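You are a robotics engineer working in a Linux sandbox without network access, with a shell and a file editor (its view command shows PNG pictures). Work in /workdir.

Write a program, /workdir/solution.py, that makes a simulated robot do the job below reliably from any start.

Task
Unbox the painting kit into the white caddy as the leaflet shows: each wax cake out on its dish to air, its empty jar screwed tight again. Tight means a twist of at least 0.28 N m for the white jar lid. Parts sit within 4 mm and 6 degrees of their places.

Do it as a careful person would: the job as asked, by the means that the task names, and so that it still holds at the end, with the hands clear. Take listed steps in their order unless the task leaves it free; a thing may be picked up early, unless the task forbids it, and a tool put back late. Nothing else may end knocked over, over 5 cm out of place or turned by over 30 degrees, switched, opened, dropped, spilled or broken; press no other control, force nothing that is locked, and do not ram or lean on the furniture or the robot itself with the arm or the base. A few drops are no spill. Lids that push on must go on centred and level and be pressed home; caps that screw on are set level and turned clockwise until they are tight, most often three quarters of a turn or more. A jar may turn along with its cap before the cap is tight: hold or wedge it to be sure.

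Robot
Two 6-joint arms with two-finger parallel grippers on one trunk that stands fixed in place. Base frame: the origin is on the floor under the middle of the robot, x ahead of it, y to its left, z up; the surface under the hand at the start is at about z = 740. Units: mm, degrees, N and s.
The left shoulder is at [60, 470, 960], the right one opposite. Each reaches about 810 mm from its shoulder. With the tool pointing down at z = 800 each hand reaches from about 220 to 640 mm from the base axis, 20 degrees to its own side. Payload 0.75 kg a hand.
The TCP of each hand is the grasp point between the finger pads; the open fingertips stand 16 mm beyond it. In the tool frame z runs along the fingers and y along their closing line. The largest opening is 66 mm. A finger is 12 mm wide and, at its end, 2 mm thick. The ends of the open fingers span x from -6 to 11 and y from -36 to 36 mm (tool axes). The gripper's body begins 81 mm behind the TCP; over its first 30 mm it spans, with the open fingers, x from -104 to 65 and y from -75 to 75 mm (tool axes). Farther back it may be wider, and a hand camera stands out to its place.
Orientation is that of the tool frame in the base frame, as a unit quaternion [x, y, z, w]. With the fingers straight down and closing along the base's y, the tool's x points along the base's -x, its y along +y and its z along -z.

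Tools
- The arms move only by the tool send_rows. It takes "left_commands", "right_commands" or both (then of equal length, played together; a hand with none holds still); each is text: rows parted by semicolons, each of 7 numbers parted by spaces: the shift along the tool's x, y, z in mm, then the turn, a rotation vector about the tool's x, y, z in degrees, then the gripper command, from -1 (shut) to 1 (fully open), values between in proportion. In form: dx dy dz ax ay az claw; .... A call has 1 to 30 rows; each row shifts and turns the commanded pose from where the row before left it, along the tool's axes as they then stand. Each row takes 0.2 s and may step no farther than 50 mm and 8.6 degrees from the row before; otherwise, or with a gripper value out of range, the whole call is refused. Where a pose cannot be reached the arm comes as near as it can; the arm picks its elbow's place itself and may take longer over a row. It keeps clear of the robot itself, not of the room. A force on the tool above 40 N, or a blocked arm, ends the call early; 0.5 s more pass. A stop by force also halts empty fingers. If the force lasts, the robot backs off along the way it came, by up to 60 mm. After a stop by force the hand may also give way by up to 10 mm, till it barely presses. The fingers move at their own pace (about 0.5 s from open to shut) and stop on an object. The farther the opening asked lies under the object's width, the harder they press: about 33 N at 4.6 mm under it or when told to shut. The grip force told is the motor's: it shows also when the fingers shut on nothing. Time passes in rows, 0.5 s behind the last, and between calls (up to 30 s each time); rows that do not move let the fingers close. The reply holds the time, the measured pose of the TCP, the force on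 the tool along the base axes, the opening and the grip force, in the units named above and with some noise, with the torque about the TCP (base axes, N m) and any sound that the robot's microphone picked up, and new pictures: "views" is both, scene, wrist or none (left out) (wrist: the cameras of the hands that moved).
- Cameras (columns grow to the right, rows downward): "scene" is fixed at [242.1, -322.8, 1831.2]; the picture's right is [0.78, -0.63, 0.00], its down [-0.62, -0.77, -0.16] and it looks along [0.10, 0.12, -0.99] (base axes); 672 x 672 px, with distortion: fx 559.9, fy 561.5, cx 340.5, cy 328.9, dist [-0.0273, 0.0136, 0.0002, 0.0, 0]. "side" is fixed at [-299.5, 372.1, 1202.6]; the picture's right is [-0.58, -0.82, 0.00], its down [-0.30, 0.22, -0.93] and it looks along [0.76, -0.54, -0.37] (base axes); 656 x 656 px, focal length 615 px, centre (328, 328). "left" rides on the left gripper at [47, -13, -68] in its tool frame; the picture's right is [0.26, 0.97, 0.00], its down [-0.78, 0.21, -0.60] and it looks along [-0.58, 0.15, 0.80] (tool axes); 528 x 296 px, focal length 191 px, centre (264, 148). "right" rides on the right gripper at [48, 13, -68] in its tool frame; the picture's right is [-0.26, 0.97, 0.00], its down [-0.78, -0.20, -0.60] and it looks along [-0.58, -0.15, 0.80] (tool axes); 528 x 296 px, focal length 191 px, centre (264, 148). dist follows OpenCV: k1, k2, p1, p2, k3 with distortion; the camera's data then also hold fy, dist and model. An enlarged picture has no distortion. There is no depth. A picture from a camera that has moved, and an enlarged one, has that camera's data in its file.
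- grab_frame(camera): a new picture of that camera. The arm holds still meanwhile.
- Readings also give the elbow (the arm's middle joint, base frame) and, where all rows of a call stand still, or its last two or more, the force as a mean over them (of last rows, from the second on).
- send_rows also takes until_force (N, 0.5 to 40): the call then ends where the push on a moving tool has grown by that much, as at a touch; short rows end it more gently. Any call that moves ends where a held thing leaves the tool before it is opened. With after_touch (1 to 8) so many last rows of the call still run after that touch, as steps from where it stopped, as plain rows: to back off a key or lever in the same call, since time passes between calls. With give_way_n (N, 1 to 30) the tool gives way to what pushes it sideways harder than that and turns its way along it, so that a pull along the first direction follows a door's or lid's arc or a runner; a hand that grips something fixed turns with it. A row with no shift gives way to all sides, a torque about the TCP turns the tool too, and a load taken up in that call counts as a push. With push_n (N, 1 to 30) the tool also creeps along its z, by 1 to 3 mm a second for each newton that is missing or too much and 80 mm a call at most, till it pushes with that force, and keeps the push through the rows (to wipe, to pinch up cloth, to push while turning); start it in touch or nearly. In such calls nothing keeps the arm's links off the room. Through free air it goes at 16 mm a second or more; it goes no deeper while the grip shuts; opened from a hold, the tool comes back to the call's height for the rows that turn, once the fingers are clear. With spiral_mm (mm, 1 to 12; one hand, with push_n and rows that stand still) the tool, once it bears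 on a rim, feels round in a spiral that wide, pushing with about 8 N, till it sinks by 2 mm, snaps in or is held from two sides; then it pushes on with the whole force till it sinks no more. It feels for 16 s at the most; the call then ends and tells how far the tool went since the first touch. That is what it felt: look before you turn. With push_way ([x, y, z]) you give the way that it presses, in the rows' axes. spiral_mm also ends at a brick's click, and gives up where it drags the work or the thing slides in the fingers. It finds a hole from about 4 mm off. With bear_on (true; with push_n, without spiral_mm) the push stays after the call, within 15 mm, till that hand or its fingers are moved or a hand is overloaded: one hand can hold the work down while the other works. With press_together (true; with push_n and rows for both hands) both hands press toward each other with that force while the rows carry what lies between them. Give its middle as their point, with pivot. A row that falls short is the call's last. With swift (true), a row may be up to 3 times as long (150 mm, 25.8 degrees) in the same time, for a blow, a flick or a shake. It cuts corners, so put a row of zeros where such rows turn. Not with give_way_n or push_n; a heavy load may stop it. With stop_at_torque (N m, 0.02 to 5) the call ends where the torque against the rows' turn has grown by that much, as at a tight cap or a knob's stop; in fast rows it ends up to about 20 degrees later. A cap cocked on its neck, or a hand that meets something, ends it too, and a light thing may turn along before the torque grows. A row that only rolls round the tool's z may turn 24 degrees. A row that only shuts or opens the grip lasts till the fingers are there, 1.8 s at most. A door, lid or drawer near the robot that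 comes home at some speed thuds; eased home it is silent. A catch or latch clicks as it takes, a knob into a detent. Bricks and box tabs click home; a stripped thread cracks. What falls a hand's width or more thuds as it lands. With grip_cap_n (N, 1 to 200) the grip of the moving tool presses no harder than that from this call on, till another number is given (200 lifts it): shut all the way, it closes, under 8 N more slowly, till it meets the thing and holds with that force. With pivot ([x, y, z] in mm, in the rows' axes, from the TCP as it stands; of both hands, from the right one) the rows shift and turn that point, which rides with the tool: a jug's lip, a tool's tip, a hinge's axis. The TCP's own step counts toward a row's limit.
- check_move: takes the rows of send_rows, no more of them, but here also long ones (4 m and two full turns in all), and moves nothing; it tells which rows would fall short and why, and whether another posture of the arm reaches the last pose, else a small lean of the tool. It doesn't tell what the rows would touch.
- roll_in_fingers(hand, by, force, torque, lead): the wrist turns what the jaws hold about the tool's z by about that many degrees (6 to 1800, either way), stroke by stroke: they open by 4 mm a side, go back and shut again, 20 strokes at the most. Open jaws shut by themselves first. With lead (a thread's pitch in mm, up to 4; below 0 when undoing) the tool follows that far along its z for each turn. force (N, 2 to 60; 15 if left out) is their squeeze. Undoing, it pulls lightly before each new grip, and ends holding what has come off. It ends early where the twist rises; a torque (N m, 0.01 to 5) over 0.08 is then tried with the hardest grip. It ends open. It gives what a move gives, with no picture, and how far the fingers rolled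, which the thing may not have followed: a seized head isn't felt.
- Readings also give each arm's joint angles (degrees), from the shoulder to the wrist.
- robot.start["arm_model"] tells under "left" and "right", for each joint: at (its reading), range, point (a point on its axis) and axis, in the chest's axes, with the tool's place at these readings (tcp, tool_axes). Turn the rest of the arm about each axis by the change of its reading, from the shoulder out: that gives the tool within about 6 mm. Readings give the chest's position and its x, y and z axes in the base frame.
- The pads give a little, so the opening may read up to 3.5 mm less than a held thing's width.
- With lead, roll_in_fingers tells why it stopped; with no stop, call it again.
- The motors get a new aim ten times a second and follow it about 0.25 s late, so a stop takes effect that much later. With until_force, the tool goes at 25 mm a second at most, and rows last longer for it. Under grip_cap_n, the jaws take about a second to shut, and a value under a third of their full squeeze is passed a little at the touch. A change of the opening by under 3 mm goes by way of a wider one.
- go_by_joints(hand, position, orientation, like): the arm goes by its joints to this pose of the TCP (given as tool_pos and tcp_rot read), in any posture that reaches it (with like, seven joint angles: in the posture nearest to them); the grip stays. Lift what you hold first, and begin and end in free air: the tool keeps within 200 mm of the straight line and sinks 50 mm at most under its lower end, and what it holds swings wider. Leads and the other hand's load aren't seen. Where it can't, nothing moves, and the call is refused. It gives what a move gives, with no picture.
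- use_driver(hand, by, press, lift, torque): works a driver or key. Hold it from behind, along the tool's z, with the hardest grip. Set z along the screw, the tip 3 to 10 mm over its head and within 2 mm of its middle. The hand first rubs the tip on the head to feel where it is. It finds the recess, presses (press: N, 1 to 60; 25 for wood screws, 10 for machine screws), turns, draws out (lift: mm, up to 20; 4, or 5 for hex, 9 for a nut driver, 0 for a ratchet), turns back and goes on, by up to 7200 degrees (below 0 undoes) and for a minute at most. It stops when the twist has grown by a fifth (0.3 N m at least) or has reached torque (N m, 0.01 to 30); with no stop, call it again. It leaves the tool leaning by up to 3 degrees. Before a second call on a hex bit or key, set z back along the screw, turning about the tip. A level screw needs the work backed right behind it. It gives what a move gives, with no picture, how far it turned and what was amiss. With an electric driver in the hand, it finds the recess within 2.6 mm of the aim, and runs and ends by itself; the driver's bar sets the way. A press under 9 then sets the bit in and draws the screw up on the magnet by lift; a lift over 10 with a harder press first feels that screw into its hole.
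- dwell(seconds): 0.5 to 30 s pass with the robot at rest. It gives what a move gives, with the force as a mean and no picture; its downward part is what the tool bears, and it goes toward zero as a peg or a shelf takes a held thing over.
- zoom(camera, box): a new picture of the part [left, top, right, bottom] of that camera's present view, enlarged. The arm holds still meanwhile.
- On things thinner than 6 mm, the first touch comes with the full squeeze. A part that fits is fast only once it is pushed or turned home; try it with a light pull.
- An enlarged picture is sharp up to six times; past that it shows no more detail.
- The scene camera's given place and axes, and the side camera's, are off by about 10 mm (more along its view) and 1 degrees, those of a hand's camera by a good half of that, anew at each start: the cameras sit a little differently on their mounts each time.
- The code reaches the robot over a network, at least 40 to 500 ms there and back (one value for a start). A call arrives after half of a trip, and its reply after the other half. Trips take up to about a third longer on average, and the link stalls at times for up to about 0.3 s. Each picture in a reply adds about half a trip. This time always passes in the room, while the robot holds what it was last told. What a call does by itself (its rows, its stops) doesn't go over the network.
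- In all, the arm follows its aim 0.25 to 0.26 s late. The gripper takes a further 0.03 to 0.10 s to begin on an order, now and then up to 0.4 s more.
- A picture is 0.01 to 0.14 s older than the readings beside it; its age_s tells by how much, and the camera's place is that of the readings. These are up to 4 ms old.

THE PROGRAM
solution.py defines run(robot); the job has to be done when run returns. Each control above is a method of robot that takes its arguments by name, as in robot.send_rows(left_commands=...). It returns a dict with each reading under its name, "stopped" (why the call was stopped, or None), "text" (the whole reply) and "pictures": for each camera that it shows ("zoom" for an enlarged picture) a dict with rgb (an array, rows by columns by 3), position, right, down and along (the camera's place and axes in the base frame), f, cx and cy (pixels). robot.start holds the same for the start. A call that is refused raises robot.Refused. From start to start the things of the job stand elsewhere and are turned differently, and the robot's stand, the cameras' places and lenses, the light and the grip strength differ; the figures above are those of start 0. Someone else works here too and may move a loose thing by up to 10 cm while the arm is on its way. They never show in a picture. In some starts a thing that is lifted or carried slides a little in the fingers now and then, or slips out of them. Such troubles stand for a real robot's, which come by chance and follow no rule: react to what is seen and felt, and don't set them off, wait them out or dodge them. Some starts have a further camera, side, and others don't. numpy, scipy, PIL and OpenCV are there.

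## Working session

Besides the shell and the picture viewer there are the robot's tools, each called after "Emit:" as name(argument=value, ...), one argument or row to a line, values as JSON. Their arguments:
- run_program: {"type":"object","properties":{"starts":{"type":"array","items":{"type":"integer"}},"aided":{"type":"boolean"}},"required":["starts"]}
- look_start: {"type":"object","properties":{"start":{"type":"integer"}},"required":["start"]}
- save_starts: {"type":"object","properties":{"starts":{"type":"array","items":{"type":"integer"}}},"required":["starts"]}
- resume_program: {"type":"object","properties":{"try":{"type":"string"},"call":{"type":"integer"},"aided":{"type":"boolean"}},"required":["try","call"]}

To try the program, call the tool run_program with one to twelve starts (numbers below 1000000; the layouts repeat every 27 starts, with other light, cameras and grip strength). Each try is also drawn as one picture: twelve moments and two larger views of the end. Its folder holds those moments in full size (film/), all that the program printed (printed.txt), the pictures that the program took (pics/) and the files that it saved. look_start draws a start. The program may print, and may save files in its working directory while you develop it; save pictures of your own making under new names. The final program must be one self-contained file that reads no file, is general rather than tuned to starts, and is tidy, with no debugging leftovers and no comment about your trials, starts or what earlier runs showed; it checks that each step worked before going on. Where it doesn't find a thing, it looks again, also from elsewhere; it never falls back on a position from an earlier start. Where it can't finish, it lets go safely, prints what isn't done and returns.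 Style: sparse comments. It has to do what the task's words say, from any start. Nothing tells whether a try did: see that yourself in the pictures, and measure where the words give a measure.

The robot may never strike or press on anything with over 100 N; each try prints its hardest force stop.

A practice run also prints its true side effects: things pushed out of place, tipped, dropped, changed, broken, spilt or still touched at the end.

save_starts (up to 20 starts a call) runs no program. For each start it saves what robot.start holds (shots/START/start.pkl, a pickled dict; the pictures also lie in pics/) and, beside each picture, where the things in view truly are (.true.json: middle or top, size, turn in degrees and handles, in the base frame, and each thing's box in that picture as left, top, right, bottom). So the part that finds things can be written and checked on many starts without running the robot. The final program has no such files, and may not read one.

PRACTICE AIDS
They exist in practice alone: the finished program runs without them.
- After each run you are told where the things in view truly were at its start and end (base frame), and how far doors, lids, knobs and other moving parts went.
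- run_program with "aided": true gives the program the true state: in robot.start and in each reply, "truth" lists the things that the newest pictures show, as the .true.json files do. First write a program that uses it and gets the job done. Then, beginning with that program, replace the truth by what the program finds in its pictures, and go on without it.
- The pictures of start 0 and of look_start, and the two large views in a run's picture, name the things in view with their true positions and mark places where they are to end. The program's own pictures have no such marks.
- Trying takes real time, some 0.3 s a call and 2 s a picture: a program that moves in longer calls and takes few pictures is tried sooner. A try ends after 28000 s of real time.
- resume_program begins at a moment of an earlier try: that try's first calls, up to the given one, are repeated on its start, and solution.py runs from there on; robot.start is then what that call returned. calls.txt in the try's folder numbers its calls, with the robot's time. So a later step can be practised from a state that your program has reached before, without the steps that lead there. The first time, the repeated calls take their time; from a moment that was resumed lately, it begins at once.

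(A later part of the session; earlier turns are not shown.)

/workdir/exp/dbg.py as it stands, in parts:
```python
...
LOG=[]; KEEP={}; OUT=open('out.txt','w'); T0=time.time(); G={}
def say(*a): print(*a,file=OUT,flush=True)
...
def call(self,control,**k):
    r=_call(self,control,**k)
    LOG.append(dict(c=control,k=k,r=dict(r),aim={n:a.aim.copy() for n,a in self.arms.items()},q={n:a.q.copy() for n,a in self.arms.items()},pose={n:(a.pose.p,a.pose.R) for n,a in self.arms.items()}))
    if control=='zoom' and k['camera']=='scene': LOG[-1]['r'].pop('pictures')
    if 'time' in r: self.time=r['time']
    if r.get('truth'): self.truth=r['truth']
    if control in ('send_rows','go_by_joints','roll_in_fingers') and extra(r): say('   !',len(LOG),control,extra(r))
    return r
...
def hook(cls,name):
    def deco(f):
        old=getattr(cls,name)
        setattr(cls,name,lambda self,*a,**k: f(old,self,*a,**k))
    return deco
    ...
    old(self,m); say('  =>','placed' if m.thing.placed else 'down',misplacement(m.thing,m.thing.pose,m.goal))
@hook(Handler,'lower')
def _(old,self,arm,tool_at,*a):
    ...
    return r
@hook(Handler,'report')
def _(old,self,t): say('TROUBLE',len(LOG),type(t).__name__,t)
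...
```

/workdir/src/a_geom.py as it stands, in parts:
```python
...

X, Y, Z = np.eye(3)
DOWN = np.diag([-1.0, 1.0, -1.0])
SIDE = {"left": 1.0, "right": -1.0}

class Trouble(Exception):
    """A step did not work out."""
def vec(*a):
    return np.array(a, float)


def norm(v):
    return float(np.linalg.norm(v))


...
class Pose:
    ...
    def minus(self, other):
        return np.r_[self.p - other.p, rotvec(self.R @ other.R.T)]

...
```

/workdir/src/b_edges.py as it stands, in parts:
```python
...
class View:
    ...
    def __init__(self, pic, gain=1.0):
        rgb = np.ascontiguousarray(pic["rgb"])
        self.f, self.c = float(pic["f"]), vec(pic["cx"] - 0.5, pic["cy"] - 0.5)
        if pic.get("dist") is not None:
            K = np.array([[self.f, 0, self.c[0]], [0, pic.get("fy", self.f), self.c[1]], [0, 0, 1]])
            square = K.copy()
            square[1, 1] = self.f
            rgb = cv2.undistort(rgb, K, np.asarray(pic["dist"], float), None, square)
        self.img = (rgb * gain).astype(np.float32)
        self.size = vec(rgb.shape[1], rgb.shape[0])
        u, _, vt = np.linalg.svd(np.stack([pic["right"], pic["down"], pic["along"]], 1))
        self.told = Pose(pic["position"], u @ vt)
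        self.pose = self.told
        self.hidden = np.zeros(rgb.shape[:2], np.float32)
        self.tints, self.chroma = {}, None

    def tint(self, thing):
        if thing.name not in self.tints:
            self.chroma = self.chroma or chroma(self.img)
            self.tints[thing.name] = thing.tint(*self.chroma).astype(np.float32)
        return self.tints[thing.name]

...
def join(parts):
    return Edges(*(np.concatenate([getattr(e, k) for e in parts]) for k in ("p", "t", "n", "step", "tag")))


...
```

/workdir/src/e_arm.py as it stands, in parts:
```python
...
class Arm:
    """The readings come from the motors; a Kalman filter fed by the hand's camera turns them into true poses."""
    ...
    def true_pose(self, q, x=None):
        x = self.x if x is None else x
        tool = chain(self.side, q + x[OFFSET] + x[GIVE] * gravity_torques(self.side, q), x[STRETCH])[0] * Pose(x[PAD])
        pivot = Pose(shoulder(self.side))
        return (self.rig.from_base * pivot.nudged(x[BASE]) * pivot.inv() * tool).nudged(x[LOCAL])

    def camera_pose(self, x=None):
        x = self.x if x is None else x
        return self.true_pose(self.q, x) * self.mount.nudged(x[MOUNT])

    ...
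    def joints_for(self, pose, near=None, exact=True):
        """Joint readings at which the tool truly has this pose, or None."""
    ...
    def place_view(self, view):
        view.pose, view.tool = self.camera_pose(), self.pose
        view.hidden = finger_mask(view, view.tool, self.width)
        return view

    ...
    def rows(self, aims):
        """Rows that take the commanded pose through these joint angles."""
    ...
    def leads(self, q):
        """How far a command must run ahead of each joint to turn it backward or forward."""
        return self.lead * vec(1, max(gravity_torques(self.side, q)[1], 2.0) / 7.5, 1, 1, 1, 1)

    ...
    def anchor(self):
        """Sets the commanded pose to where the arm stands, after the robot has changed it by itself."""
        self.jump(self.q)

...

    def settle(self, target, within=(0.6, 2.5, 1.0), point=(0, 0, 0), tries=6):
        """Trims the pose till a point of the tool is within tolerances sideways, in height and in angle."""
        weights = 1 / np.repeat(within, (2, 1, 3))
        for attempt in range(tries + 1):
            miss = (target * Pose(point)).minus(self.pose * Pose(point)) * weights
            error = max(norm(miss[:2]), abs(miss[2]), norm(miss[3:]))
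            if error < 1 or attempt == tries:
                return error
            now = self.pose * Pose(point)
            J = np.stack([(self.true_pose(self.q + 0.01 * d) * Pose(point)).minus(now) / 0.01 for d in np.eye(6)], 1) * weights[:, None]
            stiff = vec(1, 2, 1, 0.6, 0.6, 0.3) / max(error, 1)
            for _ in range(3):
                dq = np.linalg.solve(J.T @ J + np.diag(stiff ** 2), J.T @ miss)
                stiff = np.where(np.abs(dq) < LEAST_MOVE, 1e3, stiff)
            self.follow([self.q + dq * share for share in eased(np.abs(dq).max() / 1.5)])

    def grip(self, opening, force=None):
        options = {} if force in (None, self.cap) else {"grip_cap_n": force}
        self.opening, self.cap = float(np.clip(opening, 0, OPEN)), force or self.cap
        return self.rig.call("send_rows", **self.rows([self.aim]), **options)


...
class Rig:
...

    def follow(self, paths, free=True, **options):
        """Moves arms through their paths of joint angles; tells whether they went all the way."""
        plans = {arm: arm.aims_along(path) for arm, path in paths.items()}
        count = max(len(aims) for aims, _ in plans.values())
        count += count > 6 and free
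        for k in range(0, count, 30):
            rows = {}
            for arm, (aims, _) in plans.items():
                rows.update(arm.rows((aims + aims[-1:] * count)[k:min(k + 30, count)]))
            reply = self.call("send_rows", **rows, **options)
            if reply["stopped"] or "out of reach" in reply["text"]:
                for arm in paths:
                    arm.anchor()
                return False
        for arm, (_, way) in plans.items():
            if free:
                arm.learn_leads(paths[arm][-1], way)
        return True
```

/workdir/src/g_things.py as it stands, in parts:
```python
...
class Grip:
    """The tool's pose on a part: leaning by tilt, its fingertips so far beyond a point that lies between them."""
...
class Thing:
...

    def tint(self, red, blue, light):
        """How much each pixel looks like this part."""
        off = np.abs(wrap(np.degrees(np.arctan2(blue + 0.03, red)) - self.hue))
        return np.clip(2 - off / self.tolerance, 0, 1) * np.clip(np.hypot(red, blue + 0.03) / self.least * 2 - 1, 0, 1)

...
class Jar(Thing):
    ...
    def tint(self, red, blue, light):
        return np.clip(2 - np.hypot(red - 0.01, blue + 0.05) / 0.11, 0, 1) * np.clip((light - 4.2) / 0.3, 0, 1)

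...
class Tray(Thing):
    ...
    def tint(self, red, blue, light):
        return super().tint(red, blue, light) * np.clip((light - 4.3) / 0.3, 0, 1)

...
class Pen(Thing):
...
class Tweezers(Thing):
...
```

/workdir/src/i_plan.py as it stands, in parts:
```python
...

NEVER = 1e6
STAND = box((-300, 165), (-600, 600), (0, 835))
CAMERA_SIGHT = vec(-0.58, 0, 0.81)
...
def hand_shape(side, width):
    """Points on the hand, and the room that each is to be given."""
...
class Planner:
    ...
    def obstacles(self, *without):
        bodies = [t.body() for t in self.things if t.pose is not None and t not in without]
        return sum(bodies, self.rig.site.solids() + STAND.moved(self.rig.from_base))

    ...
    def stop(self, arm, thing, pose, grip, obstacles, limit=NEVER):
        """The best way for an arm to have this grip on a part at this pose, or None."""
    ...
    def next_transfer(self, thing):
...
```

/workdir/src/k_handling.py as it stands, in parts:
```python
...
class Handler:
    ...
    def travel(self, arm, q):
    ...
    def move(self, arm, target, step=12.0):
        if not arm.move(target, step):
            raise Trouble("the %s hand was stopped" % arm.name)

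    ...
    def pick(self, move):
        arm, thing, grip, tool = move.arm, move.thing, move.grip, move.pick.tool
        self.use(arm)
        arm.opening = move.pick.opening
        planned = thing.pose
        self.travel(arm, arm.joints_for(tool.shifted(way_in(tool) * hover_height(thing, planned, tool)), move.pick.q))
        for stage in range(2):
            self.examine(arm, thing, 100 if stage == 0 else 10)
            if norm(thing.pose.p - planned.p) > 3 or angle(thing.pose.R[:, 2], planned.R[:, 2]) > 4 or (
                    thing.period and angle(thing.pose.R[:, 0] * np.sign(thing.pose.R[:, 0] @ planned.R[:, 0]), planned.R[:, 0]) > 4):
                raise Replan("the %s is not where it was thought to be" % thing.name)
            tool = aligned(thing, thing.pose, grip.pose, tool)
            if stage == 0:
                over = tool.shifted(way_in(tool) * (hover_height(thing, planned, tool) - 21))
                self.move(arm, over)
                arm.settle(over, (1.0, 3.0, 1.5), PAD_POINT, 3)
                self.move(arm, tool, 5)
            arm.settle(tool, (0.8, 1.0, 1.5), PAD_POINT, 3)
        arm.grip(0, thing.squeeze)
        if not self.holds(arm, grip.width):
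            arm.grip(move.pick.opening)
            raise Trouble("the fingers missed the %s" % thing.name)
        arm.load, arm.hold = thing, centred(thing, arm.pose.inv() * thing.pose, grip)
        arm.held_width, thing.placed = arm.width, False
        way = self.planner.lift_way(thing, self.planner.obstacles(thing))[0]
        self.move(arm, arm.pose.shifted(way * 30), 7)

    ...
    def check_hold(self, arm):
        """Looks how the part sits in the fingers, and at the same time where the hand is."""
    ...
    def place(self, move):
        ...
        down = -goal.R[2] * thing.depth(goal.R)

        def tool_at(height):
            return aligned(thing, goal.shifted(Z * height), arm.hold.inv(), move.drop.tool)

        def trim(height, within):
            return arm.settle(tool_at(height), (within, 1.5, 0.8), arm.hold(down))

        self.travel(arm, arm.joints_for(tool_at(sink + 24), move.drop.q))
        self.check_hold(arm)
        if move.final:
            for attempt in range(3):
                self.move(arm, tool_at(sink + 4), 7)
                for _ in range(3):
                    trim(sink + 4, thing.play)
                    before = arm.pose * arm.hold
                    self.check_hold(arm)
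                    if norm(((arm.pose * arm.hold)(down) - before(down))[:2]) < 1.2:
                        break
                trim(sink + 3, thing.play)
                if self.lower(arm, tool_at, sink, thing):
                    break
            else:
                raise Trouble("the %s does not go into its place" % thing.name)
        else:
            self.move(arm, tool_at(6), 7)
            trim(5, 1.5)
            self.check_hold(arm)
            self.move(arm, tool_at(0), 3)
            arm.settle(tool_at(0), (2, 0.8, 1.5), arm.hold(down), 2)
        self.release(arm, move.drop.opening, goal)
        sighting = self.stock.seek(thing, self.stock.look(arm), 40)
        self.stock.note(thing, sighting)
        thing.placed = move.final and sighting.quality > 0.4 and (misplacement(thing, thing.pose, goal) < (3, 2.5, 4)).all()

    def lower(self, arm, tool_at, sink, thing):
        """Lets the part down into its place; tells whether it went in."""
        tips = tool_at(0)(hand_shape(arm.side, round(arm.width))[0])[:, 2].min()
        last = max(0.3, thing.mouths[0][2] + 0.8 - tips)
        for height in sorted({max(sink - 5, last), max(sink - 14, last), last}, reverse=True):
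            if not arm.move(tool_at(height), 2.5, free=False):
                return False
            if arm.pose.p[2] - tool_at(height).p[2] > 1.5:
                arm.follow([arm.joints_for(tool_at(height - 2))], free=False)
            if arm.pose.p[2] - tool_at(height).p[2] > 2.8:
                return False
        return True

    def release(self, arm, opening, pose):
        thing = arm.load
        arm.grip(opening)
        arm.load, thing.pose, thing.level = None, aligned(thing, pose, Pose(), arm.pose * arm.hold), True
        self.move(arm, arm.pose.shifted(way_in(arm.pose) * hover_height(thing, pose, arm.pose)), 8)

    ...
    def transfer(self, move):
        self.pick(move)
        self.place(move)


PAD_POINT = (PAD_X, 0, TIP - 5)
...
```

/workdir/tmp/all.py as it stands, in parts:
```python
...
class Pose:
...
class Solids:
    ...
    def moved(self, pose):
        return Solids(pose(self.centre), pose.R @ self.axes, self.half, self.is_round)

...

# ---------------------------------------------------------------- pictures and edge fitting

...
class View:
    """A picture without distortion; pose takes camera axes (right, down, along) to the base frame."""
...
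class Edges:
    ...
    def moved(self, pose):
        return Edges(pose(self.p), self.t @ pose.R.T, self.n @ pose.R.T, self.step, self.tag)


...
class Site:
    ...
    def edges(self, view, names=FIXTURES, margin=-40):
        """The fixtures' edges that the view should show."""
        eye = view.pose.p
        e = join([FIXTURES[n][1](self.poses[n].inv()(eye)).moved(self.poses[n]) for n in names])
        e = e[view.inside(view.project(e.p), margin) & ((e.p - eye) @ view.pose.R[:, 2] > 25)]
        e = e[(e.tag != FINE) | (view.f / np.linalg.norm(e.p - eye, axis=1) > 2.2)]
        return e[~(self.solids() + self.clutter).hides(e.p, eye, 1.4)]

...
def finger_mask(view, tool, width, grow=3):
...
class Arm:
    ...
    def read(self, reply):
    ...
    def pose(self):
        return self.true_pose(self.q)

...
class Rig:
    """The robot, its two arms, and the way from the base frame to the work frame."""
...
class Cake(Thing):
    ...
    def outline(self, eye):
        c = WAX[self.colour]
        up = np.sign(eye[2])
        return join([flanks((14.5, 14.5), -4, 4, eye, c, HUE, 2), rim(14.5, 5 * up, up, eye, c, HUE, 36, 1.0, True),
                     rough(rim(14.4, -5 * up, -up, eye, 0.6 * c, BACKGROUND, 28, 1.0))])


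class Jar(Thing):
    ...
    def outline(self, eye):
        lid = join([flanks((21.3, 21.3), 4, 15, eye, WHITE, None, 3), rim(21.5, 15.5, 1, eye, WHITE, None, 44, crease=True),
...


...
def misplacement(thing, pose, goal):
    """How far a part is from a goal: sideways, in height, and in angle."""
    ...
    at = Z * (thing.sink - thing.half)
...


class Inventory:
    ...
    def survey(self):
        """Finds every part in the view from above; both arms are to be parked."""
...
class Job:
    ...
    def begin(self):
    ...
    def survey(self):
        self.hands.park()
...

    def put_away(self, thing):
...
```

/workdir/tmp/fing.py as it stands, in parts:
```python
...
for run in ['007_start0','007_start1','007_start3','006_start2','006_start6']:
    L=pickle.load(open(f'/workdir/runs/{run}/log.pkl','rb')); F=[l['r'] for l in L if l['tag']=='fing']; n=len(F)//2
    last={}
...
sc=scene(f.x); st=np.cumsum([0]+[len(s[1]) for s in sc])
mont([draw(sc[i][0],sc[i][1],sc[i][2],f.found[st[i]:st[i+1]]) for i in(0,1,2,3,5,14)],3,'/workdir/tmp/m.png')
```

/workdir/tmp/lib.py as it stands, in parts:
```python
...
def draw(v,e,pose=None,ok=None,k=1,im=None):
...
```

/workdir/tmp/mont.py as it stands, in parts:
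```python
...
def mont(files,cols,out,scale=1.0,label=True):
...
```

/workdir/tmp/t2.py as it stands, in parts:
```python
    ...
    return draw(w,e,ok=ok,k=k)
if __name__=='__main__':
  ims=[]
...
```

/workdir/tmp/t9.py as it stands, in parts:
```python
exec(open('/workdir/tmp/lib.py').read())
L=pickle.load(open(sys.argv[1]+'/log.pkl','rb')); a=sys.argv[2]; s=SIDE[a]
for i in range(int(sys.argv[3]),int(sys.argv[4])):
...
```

```bash
cd /workdir; cut -c1-140 runs/015_start27/out.txt | sed 's/  */ /g'
```

```text
w1.4 j4 1 dq [-0.07 0.02 -0.01 -0.12 -0.15 -0.26] lead [-0.1 -0.52 -0.66 0.06 -0.2 -0.2 ] p [ 583.8 -150.6 909.7]
w1.4 j4 1 dq [-0.01 0.04 -0.01 -0.1 -0.01 0.3 ] lead [-0.1 -0.56 -0.65 0.16 -0.09 -0.49] p [ 584. -150.8 909.4]
w1.4 j4 1 dq [-0.02 0. 0.01 0.33 -0.05 -0.37] lead [-0.08 -0.56 -0.66 -0.17 0.06 -0.12] p [ 583.7 -150.3 909.2]
w1.4 j4 1 dq [-0.05 0.02 -0.06 0.18 0.26 -0.2 ] lead [-0.02 -0.58 -0.6 -0.35 -0.1 0.07] p [ 583.4 -150.9 908.9]
w1.4 j4 1 dq [-0.01 0.02 -0.03 -0.36 0.13 0.26] lead [-0.01 -0.6 -0.57 0.01 -0.13 -0.19] p [ 583.8 -151.9 908.9]
w1.4 j4 1 dq [ 0. 0.02 -0.04 0.13 0.07 -0.31] lead [-0.02 -0.62 -0.52 -0.12 -0.11 0.12] p [ 583.6 -151.7 908.8]
w1.4 j4 1 dq [-0.01 0.01 -0.01 -0.05 -0.02 0.53] lead [-0.01 -0.63 -0.51 -0.07 0.01 -0.41] p [ 583.8 -151.8 908.8]
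w1.4 j4 1 dq [-0.01 0.05 -0.07 -0.26 0.27 -0.01] lead [ 0. -0.68 -0.44 0.19 -0.16 -0.4 ] p [ 583.9 -152.8 908.5]
w1.4 j4 1 dq [ 0. 0.01 -0.01 0.05 -0.17 0.1 ] lead [-0. -0.69 -0.43 0.14 0.11 -0.51] p [ 584.2 -152.3 908.7]
w1.4 j4 -1 dq [ 0. 0. 0.03 -0.01 0.05 0.12] lead [-0. -0.69 -0.46 0.15 -0.04 -0.62] p [ 584. -152.5 908.4]
w1.4 j4 -1 dq [ 0.01 -0.01 0.01 0.19 -0.23 -0.28] lead [-0.01 -0.68 -0.47 -0.04 0.1 -0.34] p [ 584.1 -151.5 908.7]
w1.4 j4 -1 dq [-0.02 0.01 0.01 0.01 0.01 -0.3 ] lead [ 0. -0.69 -0.48 -0.05 -0.01 -0.05] p [ 584.1 -151.7 908.5]
w1.4 j4 -1 dq [ 0. 0.01 -0.01 -0.18 -0.07 0.33] lead [-0. -0.7 -0.47 0.13 -0.05 -0.38] p [ 584.5 -151.8 908.7]
w1.4 j4 -1 dq [-0.01 0.01 -0.01 0.27 0.1 -0.18] lead [ 0.01 -0.71 -0.46 -0.14 -0.24 -0.2 ] p [ 584. -151.6 908.4]
w1.4 j4 -1 dq [ 0.01 0.02 -0.05 0.03 -0.06 -0.08] lead [-0.01 -0.73 -0.41 -0.17 -0.29 -0.12] p [ 584.2 -151.2 908.6]
w1.4 j4 -1 dq [ 0.01 0.04 -0.02 -0.29 -0.19 0.42] lead [-0.02 -0.77 -0.39 0.12 -0.2 -0.54] p [ 585. -151.1 908.8]
w1.4 j4 -1 dq [ 0. 0.01 -0.03 0.17 0.16 -0.22] lead [-0.02 -0.78 -0.35 -0.05 -0.46 -0.32] p [ 584.5 -151.1 908.5]
w1.4 j4 -1 dq [-0.01 -0.02 0.01 0.38 -0.46 -0.54] lead [-0.01 -0.76 -0.37 -0.43 -0.1 0.22] p [ 584.9 -149.5 909.1]
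w1.4 j3 1 dq [ 0. 0.01 -0.01 -0.32 -0.01 0.78] lead [-0.01 -0.77 -0.36 0.03 -0.09 -0.56] p [ 585.4 -150. 909.3]
w1.4 j3 1 dq [-0. -0. 0. 0.08 0.05 -0.04] lead [-0.01 -0.77 -0.36 0.1 -0.14 -0.52] p [ 585.2 -150. 909.2]
w1.4 j3 1 dq [-0. 0.02 -0.01 0.1 -0.05 -0.03] lead [-0.01 -0.79 -0.35 0.16 -0.09 -0.5 ] p [ 585.2 -149.7 909.1]
w1.4 j3 1 dq [ 0.01 0.02 -0.04 0.41 -0. -0.25] lead [-0.01 -0.81 -0.31 -0.11 -0.09 -0.25] p [ 584.7 -148.8 908.9]
w1.4 j3 1 dq [ 0.01 0.01 -0.01 -0.13 -0.08 0.32] lead [-0.03 -0.81 -0.3 0.18 -0.01 -0.56] p [ 585. -148.7 909.1]
w1.4 j3 1 dq [-0.01 0. 0.01 0.59 0.09 -0.55] lead [-0.02 -0.82 -0.31 -0.27 -0.1 -0.01] p [ 584. -148. 908.5]
w1.4 j3 1 dq [ 0. 0.02 -0.05 -0.18 0.05 0.39] lead [-0.02 -0.84 -0.26 0.06 -0.15 -0.4 ] p [ 584.3 -148.3 908.6]
w1.4 j3 1 dq [-0.01 0.01 -0.01 0.18 0.04 -0.07] lead [-0.01 -0.85 -0.25 0.03 -0.19 -0.33] p [ 584. -148.1 908.4]
w1.4 j3 1 dq [ 0.02 0.01 -0. 0.63 0.11 -0.58] lead [-0.04 -0.85 -0.25 -0.45 -0.3 0.25] p [ 582.7 -147. 907.8]
w1.4 j3 -1 dq [ 0. 0. 0.02 -0.33 -0.28 0.43] lead [-0.04 -0.86 -0.27 -0.26 -0.02 -0.18] p [ 583.7 -147. 908.3]
w1.4 j3 -1 dq [-0.03 -0. -0.01 -0.29 0.16 0.04] lead [-0.01 -0.86 -0.26 -0.13 -0.17 -0.22] p [ 584. -148.1 908.3]
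w1.4 j3 -1 dq [ 0. 0. 0.01 -0.13 0.07 -0.06] lead [-0.01 -0.86 -0.26 -0.15 -0.25 -0.15] p [ 584. -148.5 908.2]
w1.4 j3 -1 dq [-0.02 -0. 0.04 -0.25 0.06 -0.01] lead [ 0.01 -0.85 -0.31 -0.05 -0.31 -0.15] p [ 584.2 -149.4 908. ]
w1.4 j3 -1 dq [-0.01 0.01 -0. 0.01 -0.18 0.01] lead [ 0.02 -0.86 -0.3 -0.22 -0.13 -0.16] p [ 584.6 -149. 908.2]
w1.4 j3 -1 dq [ 0.01 0.03 -0.04 -0.23 0.09 -0.07] lead [ 0. -0.9 -0.26 -0.14 -0.22 -0.08] p [ 584.8 -149.4 908.1]
w1.4 j3 -1 dq [ 0. 0.01 -0.03 -0.22 0.14 0.28] lead [-0. -0.9 -0.24 -0.07 -0.36 -0.36] p [ 584.9 -150. 908.1]
w1.4 j3 -1 dq [ 0.01 -0.03 0.07 -0.25 -0.25 -0.06] lead [-0.01 -0.87 -0.31 0.04 -0.1 -0.3 ] p [ 585.5 -150. 908.5]
w1.4 j3 -1 dq [ 0.01 0.04 -0.07 -0.25 0.13 0.32] lead [-0.01 -0.91 -0.24 0.13 -0.23 -0.62] p [ 585.8 -150.5 908.5]
w1.4 j0 1 dq [ 0.02 -0.01 0.04 0.32 -0.31 -0.44] lead [ 0.01 -0.9 -0.29 -0.19 0.08 -0.19] p [ 585.7 -149.2 908.6]
w1.4 j0 1 dq [ 0.02 -0. 0.05 -0.24 0.14 0.27] lead [ 0.03 -0.9 -0.34 0.05 -0.06 -0.46] p [ 585.5 -149.9 908.2]
w1.4 j0 1 dq [ 0.05 0.02 -0.04 0.04 0.28 0. ] lead [ 0.02 -0.92 -0.3 0.02 -0.34 -0.46] p [ 584.7 -149.9 907.8]
w1.4 j0 1 dq [ 0.01 -0.02 0.01 0.36 0.03 -0.53] lead [ 0.05 -0.9 -0.31 -0.34 -0.38 0.07] p [ 584. -149.3 907.6]
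w1.4 j0 1 dq [ 0.02 0.03 -0.07 -0.28 -0.18 0.48] lead [ 0.07 -0.93 -0.24 -0.06 -0.19 -0.41] p [ 584.9 -149. 908.2]
w1.4 j0 1 dq [ 0.03 -0.03 0.08 -0.28 -0.17 0.15] lead [ 0.07 -0.91 -0.33 0.22 -0.02 -0.56] p [ 585.2 -149. 908.4]
w1.4 j0 1 dq [ 0.01 0.01 -0. 0.29 0.26 -0.35] lead [ 0.11 -0.92 -0.32 -0.07 -0.28 -0.21] p [ 584.2 -149. 907.7]
w1.4 j0 1 dq [-0.01 0.01 -0.02 0.23 -0.36 -0.31] lead [ 0.15 -0.92 -0.31 -0.29 0.08 0.1 ] p [ 584.7 -147.8 908.2]
w1.4 j0 1 dq [ 0.05 0.01 -0.02 -0.22 0.35 0.3 ] lead [ 0.14 -0.93 -0.29 -0.08 -0.27 -0.21] p [ 584.1 -148.5 907.8]
w1.4 j0 -1 dq [ 0.02 0. 0.06 0.22 -0.26 -0.23] lead [ 0.09 -0.93 -0.34 -0.3 -0.01 0.02] p [ 584. -147.5 907.7]
w1.4 j0 -1 dq [ 0.03 0.02 -0.04 -0.25 0.12 0.16] lead [ 0.01 -0.96 -0.3 -0.05 -0.12 -0.14] p [ 584.1 -147.8 907.7]
w1.4 j0 -1 dq [ 0.02 0. -0. -0.17 -0.17 0.2 ] lead [-0.05 -0.96 -0.3 0.12 0.05 -0.34] p [ 584.6 -147.5 908.1]
w1.4 j0 -1 dq [-0.03 -0.04 0.03 0.13 0.44 0.02] lead [-0.06 -0.92 -0.32 -0.01 -0.39 -0.36] p [ 583.6 -148.6 907.5]
w1.4 j0 -1 dq [ 0.01 0.02 -0.04 0.07 -0.1 -0.39] lead [-0.1 -0.94 -0.28 -0.08 -0.29 0.03] p [ 583.8 -148.1 907.7]
w1.4 j0 -1 dq [-0.07 0.01 -0.01 -0.2 -0.15 0.64] lead [-0.08 -0.95 -0.27 0.12 -0.14 -0.6 ] p [ 584.8 -148.7 908. ]
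w1.4 j0 -1 dq [-0.03 -0.02 0.05 0.31 0.11 -0.65] lead [-0.09 -0.93 -0.33 -0.19 -0.24 0.05] p [ 584.1 -148.8 907.5]
w1.4 j0 -1 dq [-0.02 0.01 0.01 -0.15 -0.25 0.36] lead [-0.11 -0.94 -0.34 -0.04 0.01 -0.31] p [ 584.9 -148.7 907.8]
w1.4 j0 -1 dq [-0.01 0.01 -0.03 0.05 0.24 -0.35] lead [-0.14 -0.95 -0.31 -0.09 -0.24 0.03] p [ 584.5 -149.2 907.5]
w3 j4 1 dq [-0.06 0. -0. 0.04 -0.02 0.19] lead [-0.08 -0.95 -0.31 -0.13 -0.12 -0.15] p [ 584.8 -149.6 907.5]
w3 j4 1 dq [ 0.01 0.01 -0.02 -0.04 0.14 0.22] lead [-0.08 -0.96 -0.29 -0.09 -0.16 -0.37] p [ 584.6 -149.9 907.3]
w3 j4 1 dq [-0.02 -0.03 0.08 0. 0.05 -0. ] lead [-0.07 -0.93 -0.37 -0.09 -0.11 -0.37] p [ 584.3 -150.4 907. ]
w3 j4 1 dq [ 0.01 0.03 -0.06 -0.01 0.18 -0.28] lead [-0.08 -0.96 -0.31 -0.08 -0.19 -0.09] p [ 584.1 -150.6 906.8]
w3 j4 1 dq [-0.01 0. 0. 0.11 0.05 0.18] lead [-0.07 -0.96 -0.31 -0.19 -0.14 -0.27] p [ 583.9 -150.6 906.6]
w3 j4 1 dq [ 0.02 0.02 -0.04 -0.01 0.16 -0. ] lead [-0.09 -0.99 -0.27 -0.18 -0.2 -0.27] p [ 583.6 -150.7 906.4]
w3 j4 1 dq [-0.02 -0.02 0.04 0.06 -0.01 -0.39] lead [-0.07 -0.97 -0.31 -0.24 -0.09 0.12] p [ 583.5 -150.8 906.3]
w3 j4 1 dq [ 0.01 0.01 -0. -0.18 0.05 0.35] lead [-0.08 -0.98 -0.3 -0.06 -0.04 -0.23] p [ 583.6 -151.1 906.3]
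w3 j4 1 dq [-0.01 -0.05 0.07 0.01 0.24 -0.06] lead [-0.07 -0.92 -0.37 -0.08 -0.18 -0.17] p [ 582.9 -151.9 906. ]
w3 j4 -1 dq [-0. 0.01 -0.02 -0.01 -0.04 0.11] lead [-0.07 -0.93 -0.35 -0.06 -0.24 -0.28] p [ 583.1 -151.8 906.1]
w3 j4 -1 dq [ 0.01 0.06 -0.07 -0.15 -0.43 0.24] lead [-0.08 -1. -0.28 0.08 0.09 -0.52] p [ 584.4 -150.8 906.7]
w3 j4 -1 dq [-0.02 -0.03 0.04 0.28 0.28 -0.43] lead [-0.06 -0.96 -0.31 -0.2 -0.29 -0.09] p [ 583.4 -151.2 906.2]
w3 j4 -1 dq [ 0.01 0.01 0.01 -0.22 -0.33 0.29] lead [-0.07 -0.97 -0.32 0.03 -0.06 -0.39] p [ 584.3 -150.8 906.7]
w3 j4 -1 dq [-0.02 0.01 -0.02 0.3 0.01 -0.3 ] lead [-0.05 -0.98 -0.3 -0.27 -0.17 -0.09] p [ 584. -150.4 906.5]
w3 j4 -1 dq [-0. -0. 0.01 -0.09 -0.05 -0.15] lead [-0.05 -0.98 -0.31 -0.18 -0.23 0.06] p [ 584.2 -150.5 906.6]
w3 j4 -1 dq [-0. -0.01 0.01 0.04 -0.24 0.23] lead [-0.05 -0.97 -0.32 -0.23 -0.09 -0.17] p [ 584.6 -149.9 907. ]
w3 j4 -1 dq [ 0. 0.02 -0.02 -0.17 -0.05 0.09] lead [-0.05 -0.99 -0.3 -0.06 -0.14 -0.26] p [ 585. -150. 907.1]
w3 j4 -1 dq [ 0. 0.02 0.07 0.03 -0.4 -0.08] lead [-0.06 -1.01 -0.37 -0.09 0.16 -0.18] p [ 585.5 -149.2 907.1]
w3 j3 1 dq [-0.01 0.01 -0.03 0.19 0.18 -0.13] lead [-0.05 -1.02 -0.34 -0.13 -0.02 -0.05] p [ 585. -149.3 906.8]
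w3 j3 1 dq [ 0.01 -0.01 -0.02 -0.03 0.17 0.22] lead [-0.06 -1. -0.32 0.05 -0.2 -0.27] p [ 584.7 -149.6 906.8]
w3 j3 1 dq [-0. -0.02 0.04 0.07 -0.05 0.33] lead [-0.05 -0.98 -0.36 0.13 -0.15 -0.6 ] p [ 584.6 -149.5 906.8]
w3 j3 1 dq [-0.01 0.03 -0.05 0.31 -0.15 -0.42] lead [-0.04 -1.01 -0.31 -0.03 0. -0.18] p [ 584.7 -148.6 906.9]
w3 j3 1 dq [-0.01 0. 0.01 0.02 0.19 0.47] lead [-0.03 -1.01 -0.32 0.09 -0.18 -0.65] p [ 584.3 -149.1 906.5]
w3 j3 1 dq [ 0.01 -0. 0.04 0.12 -0.32 0.06] lead [-0.04 -1.01 -0.36 0.13 0.14 -0.71] p [ 584.6 -148.2 906.7]
w3 j3 1 dq [ 0.01 -0.02 0.03 0.53 0.19 -0.74] lead [-0.04 -0.99 -0.39 -0.25 -0.05 0.03] p [ 583.3 -147.7 906.1]
w3 j3 1 dq [ 0.01 -0.01 0.05 -0.44 -0.18 0.61] lead [-0.05 -0.99 -0.43 0.33 0.13 -0.58] p [ 584.1 -148.1 906.4]
w3 j3 1 dq [-0.02 0.03 -0.1 0.6 0.27 -0.28] lead [-0.03 -1.02 -0.34 -0.11 -0.14 -0.3 ] p [ 583.1 -147.6 905.9]
w3 j3 -1 dq [ 0.01 -0.02 0.07 -0.38 -0.2 0.16] lead [-0.04 -1. -0.4 0.12 0.06 -0.46] p [ 583.8 -147.9 906.2]
w3 j3 -1 dq [-0.01 -0.01 -0.01 -0.12 0.32 0.12] lead [-0.03 -0.99 -0.39 0.09 -0.26 -0.58] p [ 583.4 -148.9 905.9]
w3 j3 -1 dq [-0.01 0.02 -0.04 0.04 -0.27 -0.34] lead [-0.02 -1.01 -0.35 -0.1 0.01 -0.25] p [ 584.1 -148.2 906.4]
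w3 j3 -1 dq [ 0. -0.04 0.1 -0.42 -0.07 0.5 ] lead [-0.03 -0.97 -0.45 0.17 0.08 -0.74] p [ 584.5 -149. 906.5]
w3 j3 -1 dq [ 0.02 0.02 -0.03 0.13 0.21 -0.69] lead [-0.04 -0.99 -0.42 -0.12 -0.13 -0.05] p [ 583.9 -149. 906.1]
w3 j3 -1 dq [-0.01 0.02 -0.04 -0.01 0. 0.11] lead [-0.04 -1.01 -0.38 -0.25 -0.13 -0.16] p [ 584.1 -149. 906.2]
w3 j3 -1 dq [-0.01 -0.04 0.07 -0.43 -0.18 0.27] lead [-0.03 -0.97 -0.45 0.02 0.05 -0.43] p [ 584.9 -149.6 906.7]
w3 j3 -1 dq [ 0.01 -0.01 0. -0.02 0.09 -0.04] lead [-0.03 -0.96 -0.45 -0.1 -0.04 -0.39] p [ 584.7 -149.8 906.6]
w3 j3 -1 dq [ 0. 0.02 -0.04 -0.16 0.14 -0.14] lead [-0.03 -0.99 -0.41 -0.09 -0.18 -0.25] p [ 584.8 -150.3 906.5]
w3 j0 1 dq [ 0.03 0.03 -0.05 -0.01 0.11 -0.15] lead [-0.02 -1.01 -0.36 -0.08 -0.29 -0.11] p [ 584.6 -150.2 906.4]
w3 j0 1 dq [-0.01 -0.01 0.04 -0.22 -0.32 0.29] lead [ 0.03 -1.01 -0.39 0.14 0.03 -0.4 ] p [ 585.5 -150. 906.9]
w3 j0 1 dq [-0.01 0.02 -0.01 0.25 0.09 -0.24] lead [ 0.07 -1.02 -0.38 -0.11 -0.06 -0.16] p [ 585. -149.8 906.5]
w3 j0 1 dq [ 0.05 -0.02 0.03 -0.2 -0.03 0.4 ] lead [ 0.07 -1. -0.41 0.09 -0.03 -0.56] p [ 585. -149.7 906.7]
w3 j0 1 dq [ 0.01 -0.01 0.01 0.16 0.1 -0.65] lead [ 0.1 -0.99 -0.42 -0.07 -0.13 0.1 ] p [ 584.5 -149.6 906.5]
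w3 j0 1 dq [ 0.05 0.03 -0.1 0.2 -0.02 -0.12] lead [ 0.09 -1.03 -0.32 -0.27 -0.11 0.22] p [ 584.3 -148.5 906.7]
w3 j0 1 dq [ 0.04 -0.04 0.05 -0.23 -0.18 0.57] lead [ 0.08 -0.99 -0.37 -0.04 0.07 -0.35] p [ 584.6 -148.2 907.2]
w3 j0 1 dq [-0. 0.01 -0.01 0.02 0. 0.06] lead [ 0.13 -1. -0.36 -0.06 0.07 -0.41] p [ 584.6 -148.2 907.1]
w3 j0 1 dq [ 0.04 0.02 -0.04 0. 0.39 -0.18] lead [ 0.12 -1.03 -0.32 -0.06 -0.33 -0.23] p [ 583.7 -148.6 906.5]
w3 j0 -1 dq [ 0.03 -0.02 0.02 -0.15 -0.3 0.23] lead [ 0.05 -1. -0.34 0.09 -0.02 -0.46] p [ 584.3 -147.9 907.2]
w3 j0 -1 dq [ 0.01 0.02 -0.03 0.11 0.04 -0.08] lead [-0. -1.02 -0.3 -0.02 -0.07 -0.39] p [ 584.1 -147.6 907.1]
w3 j0 -1 dq [-0.01 0.01 0. 0.04 0.24 -0.41] lead [-0.03 -1.03 -0.3 -0.06 -0.31 0.02] p [ 583.6 -148.2 906.6]
w3 j0 -1 dq [-0.02 -0.02 0.03 0.08 -0.16 0.2 ] lead [-0.06 -1.01 -0.33 -0.14 -0.15 -0.18] p [ 583.8 -147.9 906.8]
w3 j0 -1 dq [-0.03 0.01 -0.04 0.04 -0.01 -0.18] lead [-0.06 -1.02 -0.29 -0.18 -0.14 0. ] p [ 584.1 -148. 907. ]
w3 j0 -1 dq [-0.06 -0.04 0.05 0.03 -0.09 -0.03] lead [-0.05 -0.98 -0.34 -0.21 -0.05 0.03] p [ 584.4 -148.4 907.2]
w3 j0 -1 dq [-0. 0. -0. -0.15 -0.12 0.24] lead [-0.08 -0.98 -0.34 -0.05 0.07 -0.22] p [ 584.9 -148.4 907.5]
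w3 j0 -1 dq [-0.01 0.04 -0.06 -0.12 0.11 -0.02] lead [-0.12 -1.02 -0.28 0.07 -0.04 -0.19] p [ 585.1 -148.8 907.4]
w3 j0 -1 dq [-0.05 -0.02 0.02 0.09 0.19 0. ] lead [-0.1 -1. -0.3 -0.02 -0.23 -0.2 ] p [ 584.8 -149.6 907.1]
real 150.803151845932
```

```bash
cd /workdir; cat > tmp/rv.py <<'EOF'
# replay helpers: log(d), view_at(L,n) -> (view, inv)
exec(open('/workdir/tmp/lib.py').read())
class Fake:
    def __init__(s): s.start=pickle.load(open('/workdir/shots/0/start.pkl','rb'))
def log(d): return pickle.load(open(glob.glob('/workdir/runs/'+d+'*')[0]+'/log.pkl','rb'))
def view_at(L,n):
    e=L[n-1]; v=View(list(e['r']['pictures'].values())[0],e['gain']); v.pose=Pose(*e['cam']); v.tool=Pose(*e['tool']); v.hidden=finger_mask(v,v.tool,e['width'])
    rig=Rig(Fake()); inv=Inventory(rig)
    for t,(p,l) in zip(inv.things,e['things']): t.pose=p and Pose(*p); t.level=l
    for k,p in e['site'].items(): rig.site.poses[k]=Pose(*p)
    return v,inv,e
def overlay(L,n,k=2,site=False):
    v,inv,e=view_at(L,n); im=draw(v,np.zeros((0,3)),k=k)
    for i,p in e.get('sights',[]):
        p=Pose(*p); th=inv.things[i]; draw(v,th.outline(p.inv()(v.pose.p)).moved(p),k=k,im=im)
    if site: ed=inv.rig.site.edges(v); draw(v,ed,k=k,im=im,ok=np.zeros(len(ed),bool))
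    cv2.putText(im,str(n),(5,20),0,0.7,(255,255,0),2)
    return im
if __name__=='__main__' and len(sys.argv)>2 and sys.argv[0].endswith('rv.py'):
    ims=[]
    for a in sys.argv[1:]:
        if 'start' in a: L=log(a)
        else: ims.append(overlay(L,int(a.rstrip('s')),1.5 if len(sys.argv)<7 else 1,a.endswith('s')))
    mont(ims,2 if len(ims)<5 else 3,'/workdir/tmp/m.png')
EOF
python3 tmp/rv.py 013_start27 186 191 173 97s 013_start33 271s 283
```

```text
(no output)
```

View /workdir/tmp/m.png

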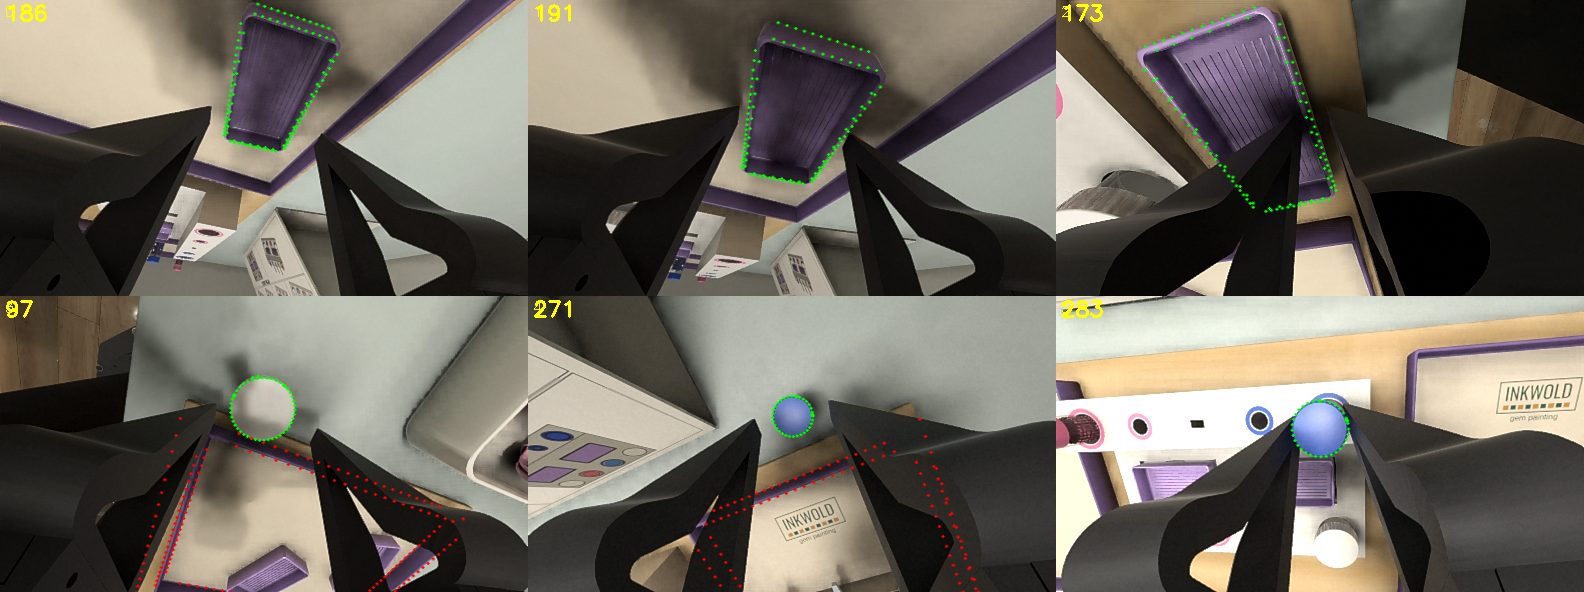

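```bash
cd /workdir; cat > tmp/ed.py <<'EOF'
def sub(f,a,b,n=1):
    f='/workdir/src/'+f if '/' not in f else f
    s=open(f).read(); assert s.count(a)>=1,(f,a); open(f,'w').write(s.replace(a,b) if n==0 else s.replace(a,b,n))
def between(f,a,b,new):
    f='/workdir/src/'+f if '/' not in f else f
    s=open(f).read(); i=s.index(a); j=s.index(b,i+1) if b else len(s); open(f,'w').write(s[:i]+new+s[j:])
EOF
python3 - <<'EOF'
exec(open('/workdir/tmp/ed.py').read())
sub('b_edges.py','self.tints, self.chroma = {}, None','self.tints, self.chroma, self.shade = {}, None, 0.0')
sub('b_edges.py','thing.tint(*self.chroma)','thing.tint(*self.chroma, self.shade)')
sub('g_things.py','def tint(self, red, blue, light):','def tint(self, red, blue, light, shade):',0)
sub('g_things.py','np.clip((light - 4.2) / 0.3, 0, 1)','np.clip((light + shade - 4.2) / 0.3, 0, 1)')
sub('g_things.py','super().tint(red, blue, light) * np.clip((light - 4.3) / 0.3, 0, 1)','super().tint(red, blue, light, shade) * np.clip((light + shade - 4.3) / 0.3, 0, 1)')
sub('g_things.py','"""How much each pixel looks like this part."""','"""How much each pixel looks like this part, if shadows may darken it by shade."""')
sub('e_arm.py','view.pose, view.tool = self.camera_pose(), self.pose','view.pose, view.tool, view.shade = self.camera_pose(), self.pose, 1.0')
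sub('e_arm.py','''            now = self.pose * Pose(point)
            J = np.stack([(self.true_pose(self.q + 0.01 * d) * Pose(point)).minus(now) / 0.01 for d in np.eye(6)], 1) * weights[:, None]
''','''            J = self.slopes(point) * weights[:, None]
''')
sub('e_arm.py','''    def settle(self,''','''    def slopes(self, point):
        now = self.pose * Pose(point)
        return np.stack([(self.true_pose(self.q + 0.01 * d) * Pose(point)).minus(now) / 0.01 for d in np.eye(6)], 1)

    def settle(self,''')
sub('e_arm.py','''    def grip(self, opening''','''    def ease_in(self, target, point, depth, play):
        """Lowers a point of the tool to a target that lies so deep in a hollow; tells whether it got there.

        It goes in short steps and steers all the while, so that a part that bears lightly on the rim slides in.
        """
        way, ahead, waits, stalls = np.zeros(6), 0.0, 0, 0
        while stalls < 7 and waits < 30:
            before = self.pose * Pose(point)
            miss = (target * Pose(point)).minus(before)
            left, inside = -miss[2], -miss[2] < depth - 2.5
            if left < 0.9 or (inside and left < 2.5 and ahead > 1.8):
                return True
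            drop = min(left, 6.0 if inside else 2.2)
            if depth < left < depth + 3.5 and norm(miss[:2]) > 1.6 * play and waits < 3:
                drop = 0.4
            waits += drop < 1
            drop = float(np.clip(2.6 + 0.3 * stalls + 3 * inside - ahead, 0, drop)) * (self.force[2] < 11)
            J = self.slopes(point)
            dq = np.linalg.solve(J.T @ J + 0.01 * np.eye(6), J.T @ np.r_[np.clip(0.7 * miss[:2], -2, 2), -drop, 0.3 * miss[3:]])
            turned = (np.sign(dq) != way) & (np.abs(dq) > vec(0.03, NEVER, 0.12, NEVER, NEVER, NEVER))
            way = np.where(turned, np.sign(dq), way)
            aim = np.where(turned, self.q + np.where(dq > 0, *self.leads(self.q)[::-1]), self.aim) + dq
            if not self.rig.send(self.rows([aim]), [self]):
                return False
            sunk = before.p[2] - self.pose(point)[2]
            ahead = max(ahead + drop - sunk, 0.0)
            stalls += ahead > 1.8 and sunk < 0.5
        return False

    def grip(self, opening''')
between('e_arm.py','''            reply = self.call("send_rows", **rows, **options)''','''        for arm, (_, way) in plans.items():''','''            if not self.send(rows, paths, **options):
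                return False
''')
sub('e_arm.py','''    def follow(self, paths, free=True''','''    def send(self, rows, arms, **options):
        reply = self.call("send_rows", **rows, **options)
        if reply["stopped"] or "out of reach" in reply["text"]:
            for arm in arms:
                arm.anchor()
            return False
        return True

    def follow(self, paths, free=True''')
sub('i_plan.py','NEVER = 1e6\n','')
sub('a_geom.py','X, Y, Z = np.eye(3)\n','X, Y, Z = np.eye(3)\nNEVER = 1e6\n')
between('k_handling.py','''        def trim(height, within):''','''        self.release(arm, move.drop.opening, goal)''','''        self.travel(arm, arm.joints_for(tool_at(sink + 24), move.drop.q))
        self.check_hold(arm)
        for attempt in range(4):
            self.move(arm, tool_at(sink + 7), 7)
            self.check_hold(arm)
            tips = tool_at(0)(hand_shape(arm.side, round(arm.width))[0])[:, 2].min()
            last = max(0.3, goal(down)[2] + sink + 1.0 - tips)
            if arm.ease_in(tool_at(last), arm.hold(down), sink - last, thing.play if move.final else 2.0):
                break
            self.move(arm, tool_at(sink + 14), 7)
        else:
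            raise Trouble("the %s does not go into its place" % thing.name)
''')
between('k_handling.py','    def lower(self','    def release(self','')
sub('k_handling.py','thing.placed = move.final and sighting.quality > 0.4 and (misplacement(thing, thing.pose, goal) < (3, 2.5, 4)).all()','thing.placed = bool(move.final and sighting.quality > 0.4 and (misplacement(thing, thing.pose, goal) < (3, 2.5, 4)).all())')
sub('k_handling.py','arm.settle(over, (1.0, 3.0, 1.5), PAD_POINT, 3)','arm.settle(over, (1.3, 3.0, 1.5), PAD_POINT, 3)')
sub('k_handling.py','arm.settle(tool, (0.8, 1.0, 1.5), PAD_POINT, 3)','arm.settle(tool, (2.0, 2.0, 2.0) if stage == 0 else (1.1, 1.0, 1.5), PAD_POINT, 3)')
between('/workdir/exp/dbg.py',"@hook(Handler,'lower')","@hook(Handler,'report')",'''@hook(Arm,'ease_in')
def _(old,self,target,point,*a):
    n=len(LOG); r=old(self,target,point,*a)
    say('  ease',r,a,' '.join('(%.1f %.1f %.1f F%.0f)'%(*(Pose(*e['pose'][self.name])(point)-target(point)),e['r'][self.name+'_ft_force'][2]) for e in LOG[n-1:]))
    return r
''')
EOF
cat > exp/e8.py <<'EOF'
Pen.sink=Tweezers.sink=50
@hook(Arm,'ease_in')
def _(old,self,target,point,depth,play):
    r=old(self,target,point,depth,play)
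    return r or self.load.half>50 and (self.pose(point)-target(point))[2]<depth-15
@guarded
def run(robot):
    job=Job(robot); job.begin()
    for th in job.stock.things[8:]+job.stock.things[6:8]:
        th.failures=4 if th.half>50 else 0
        if th.half>50: job.hands.transfer(job.stock.planner.next_transfer(th))
        else: job.put_away(th)
    job.survey()
EOF
cat > exp/e10.py <<'EOF'
def top_grip(job,arm,jar,tilt=0):
    P=job.stock.planner; g=Grip(Z*9.5,tilt,7,43); pk=P.stop(arm,jar,jar.pose,g,P.obstacles(jar))
    return g,pk
def lids(rig): return [(np.array(t['centre'])-G['C'],t['yaw'],t['name'][-3:]) for t in rig.truth if 'jar' in t['name']]
EOF
./build.sh exp/dbg.py exp/e8.py
```

```text
(no output)
```

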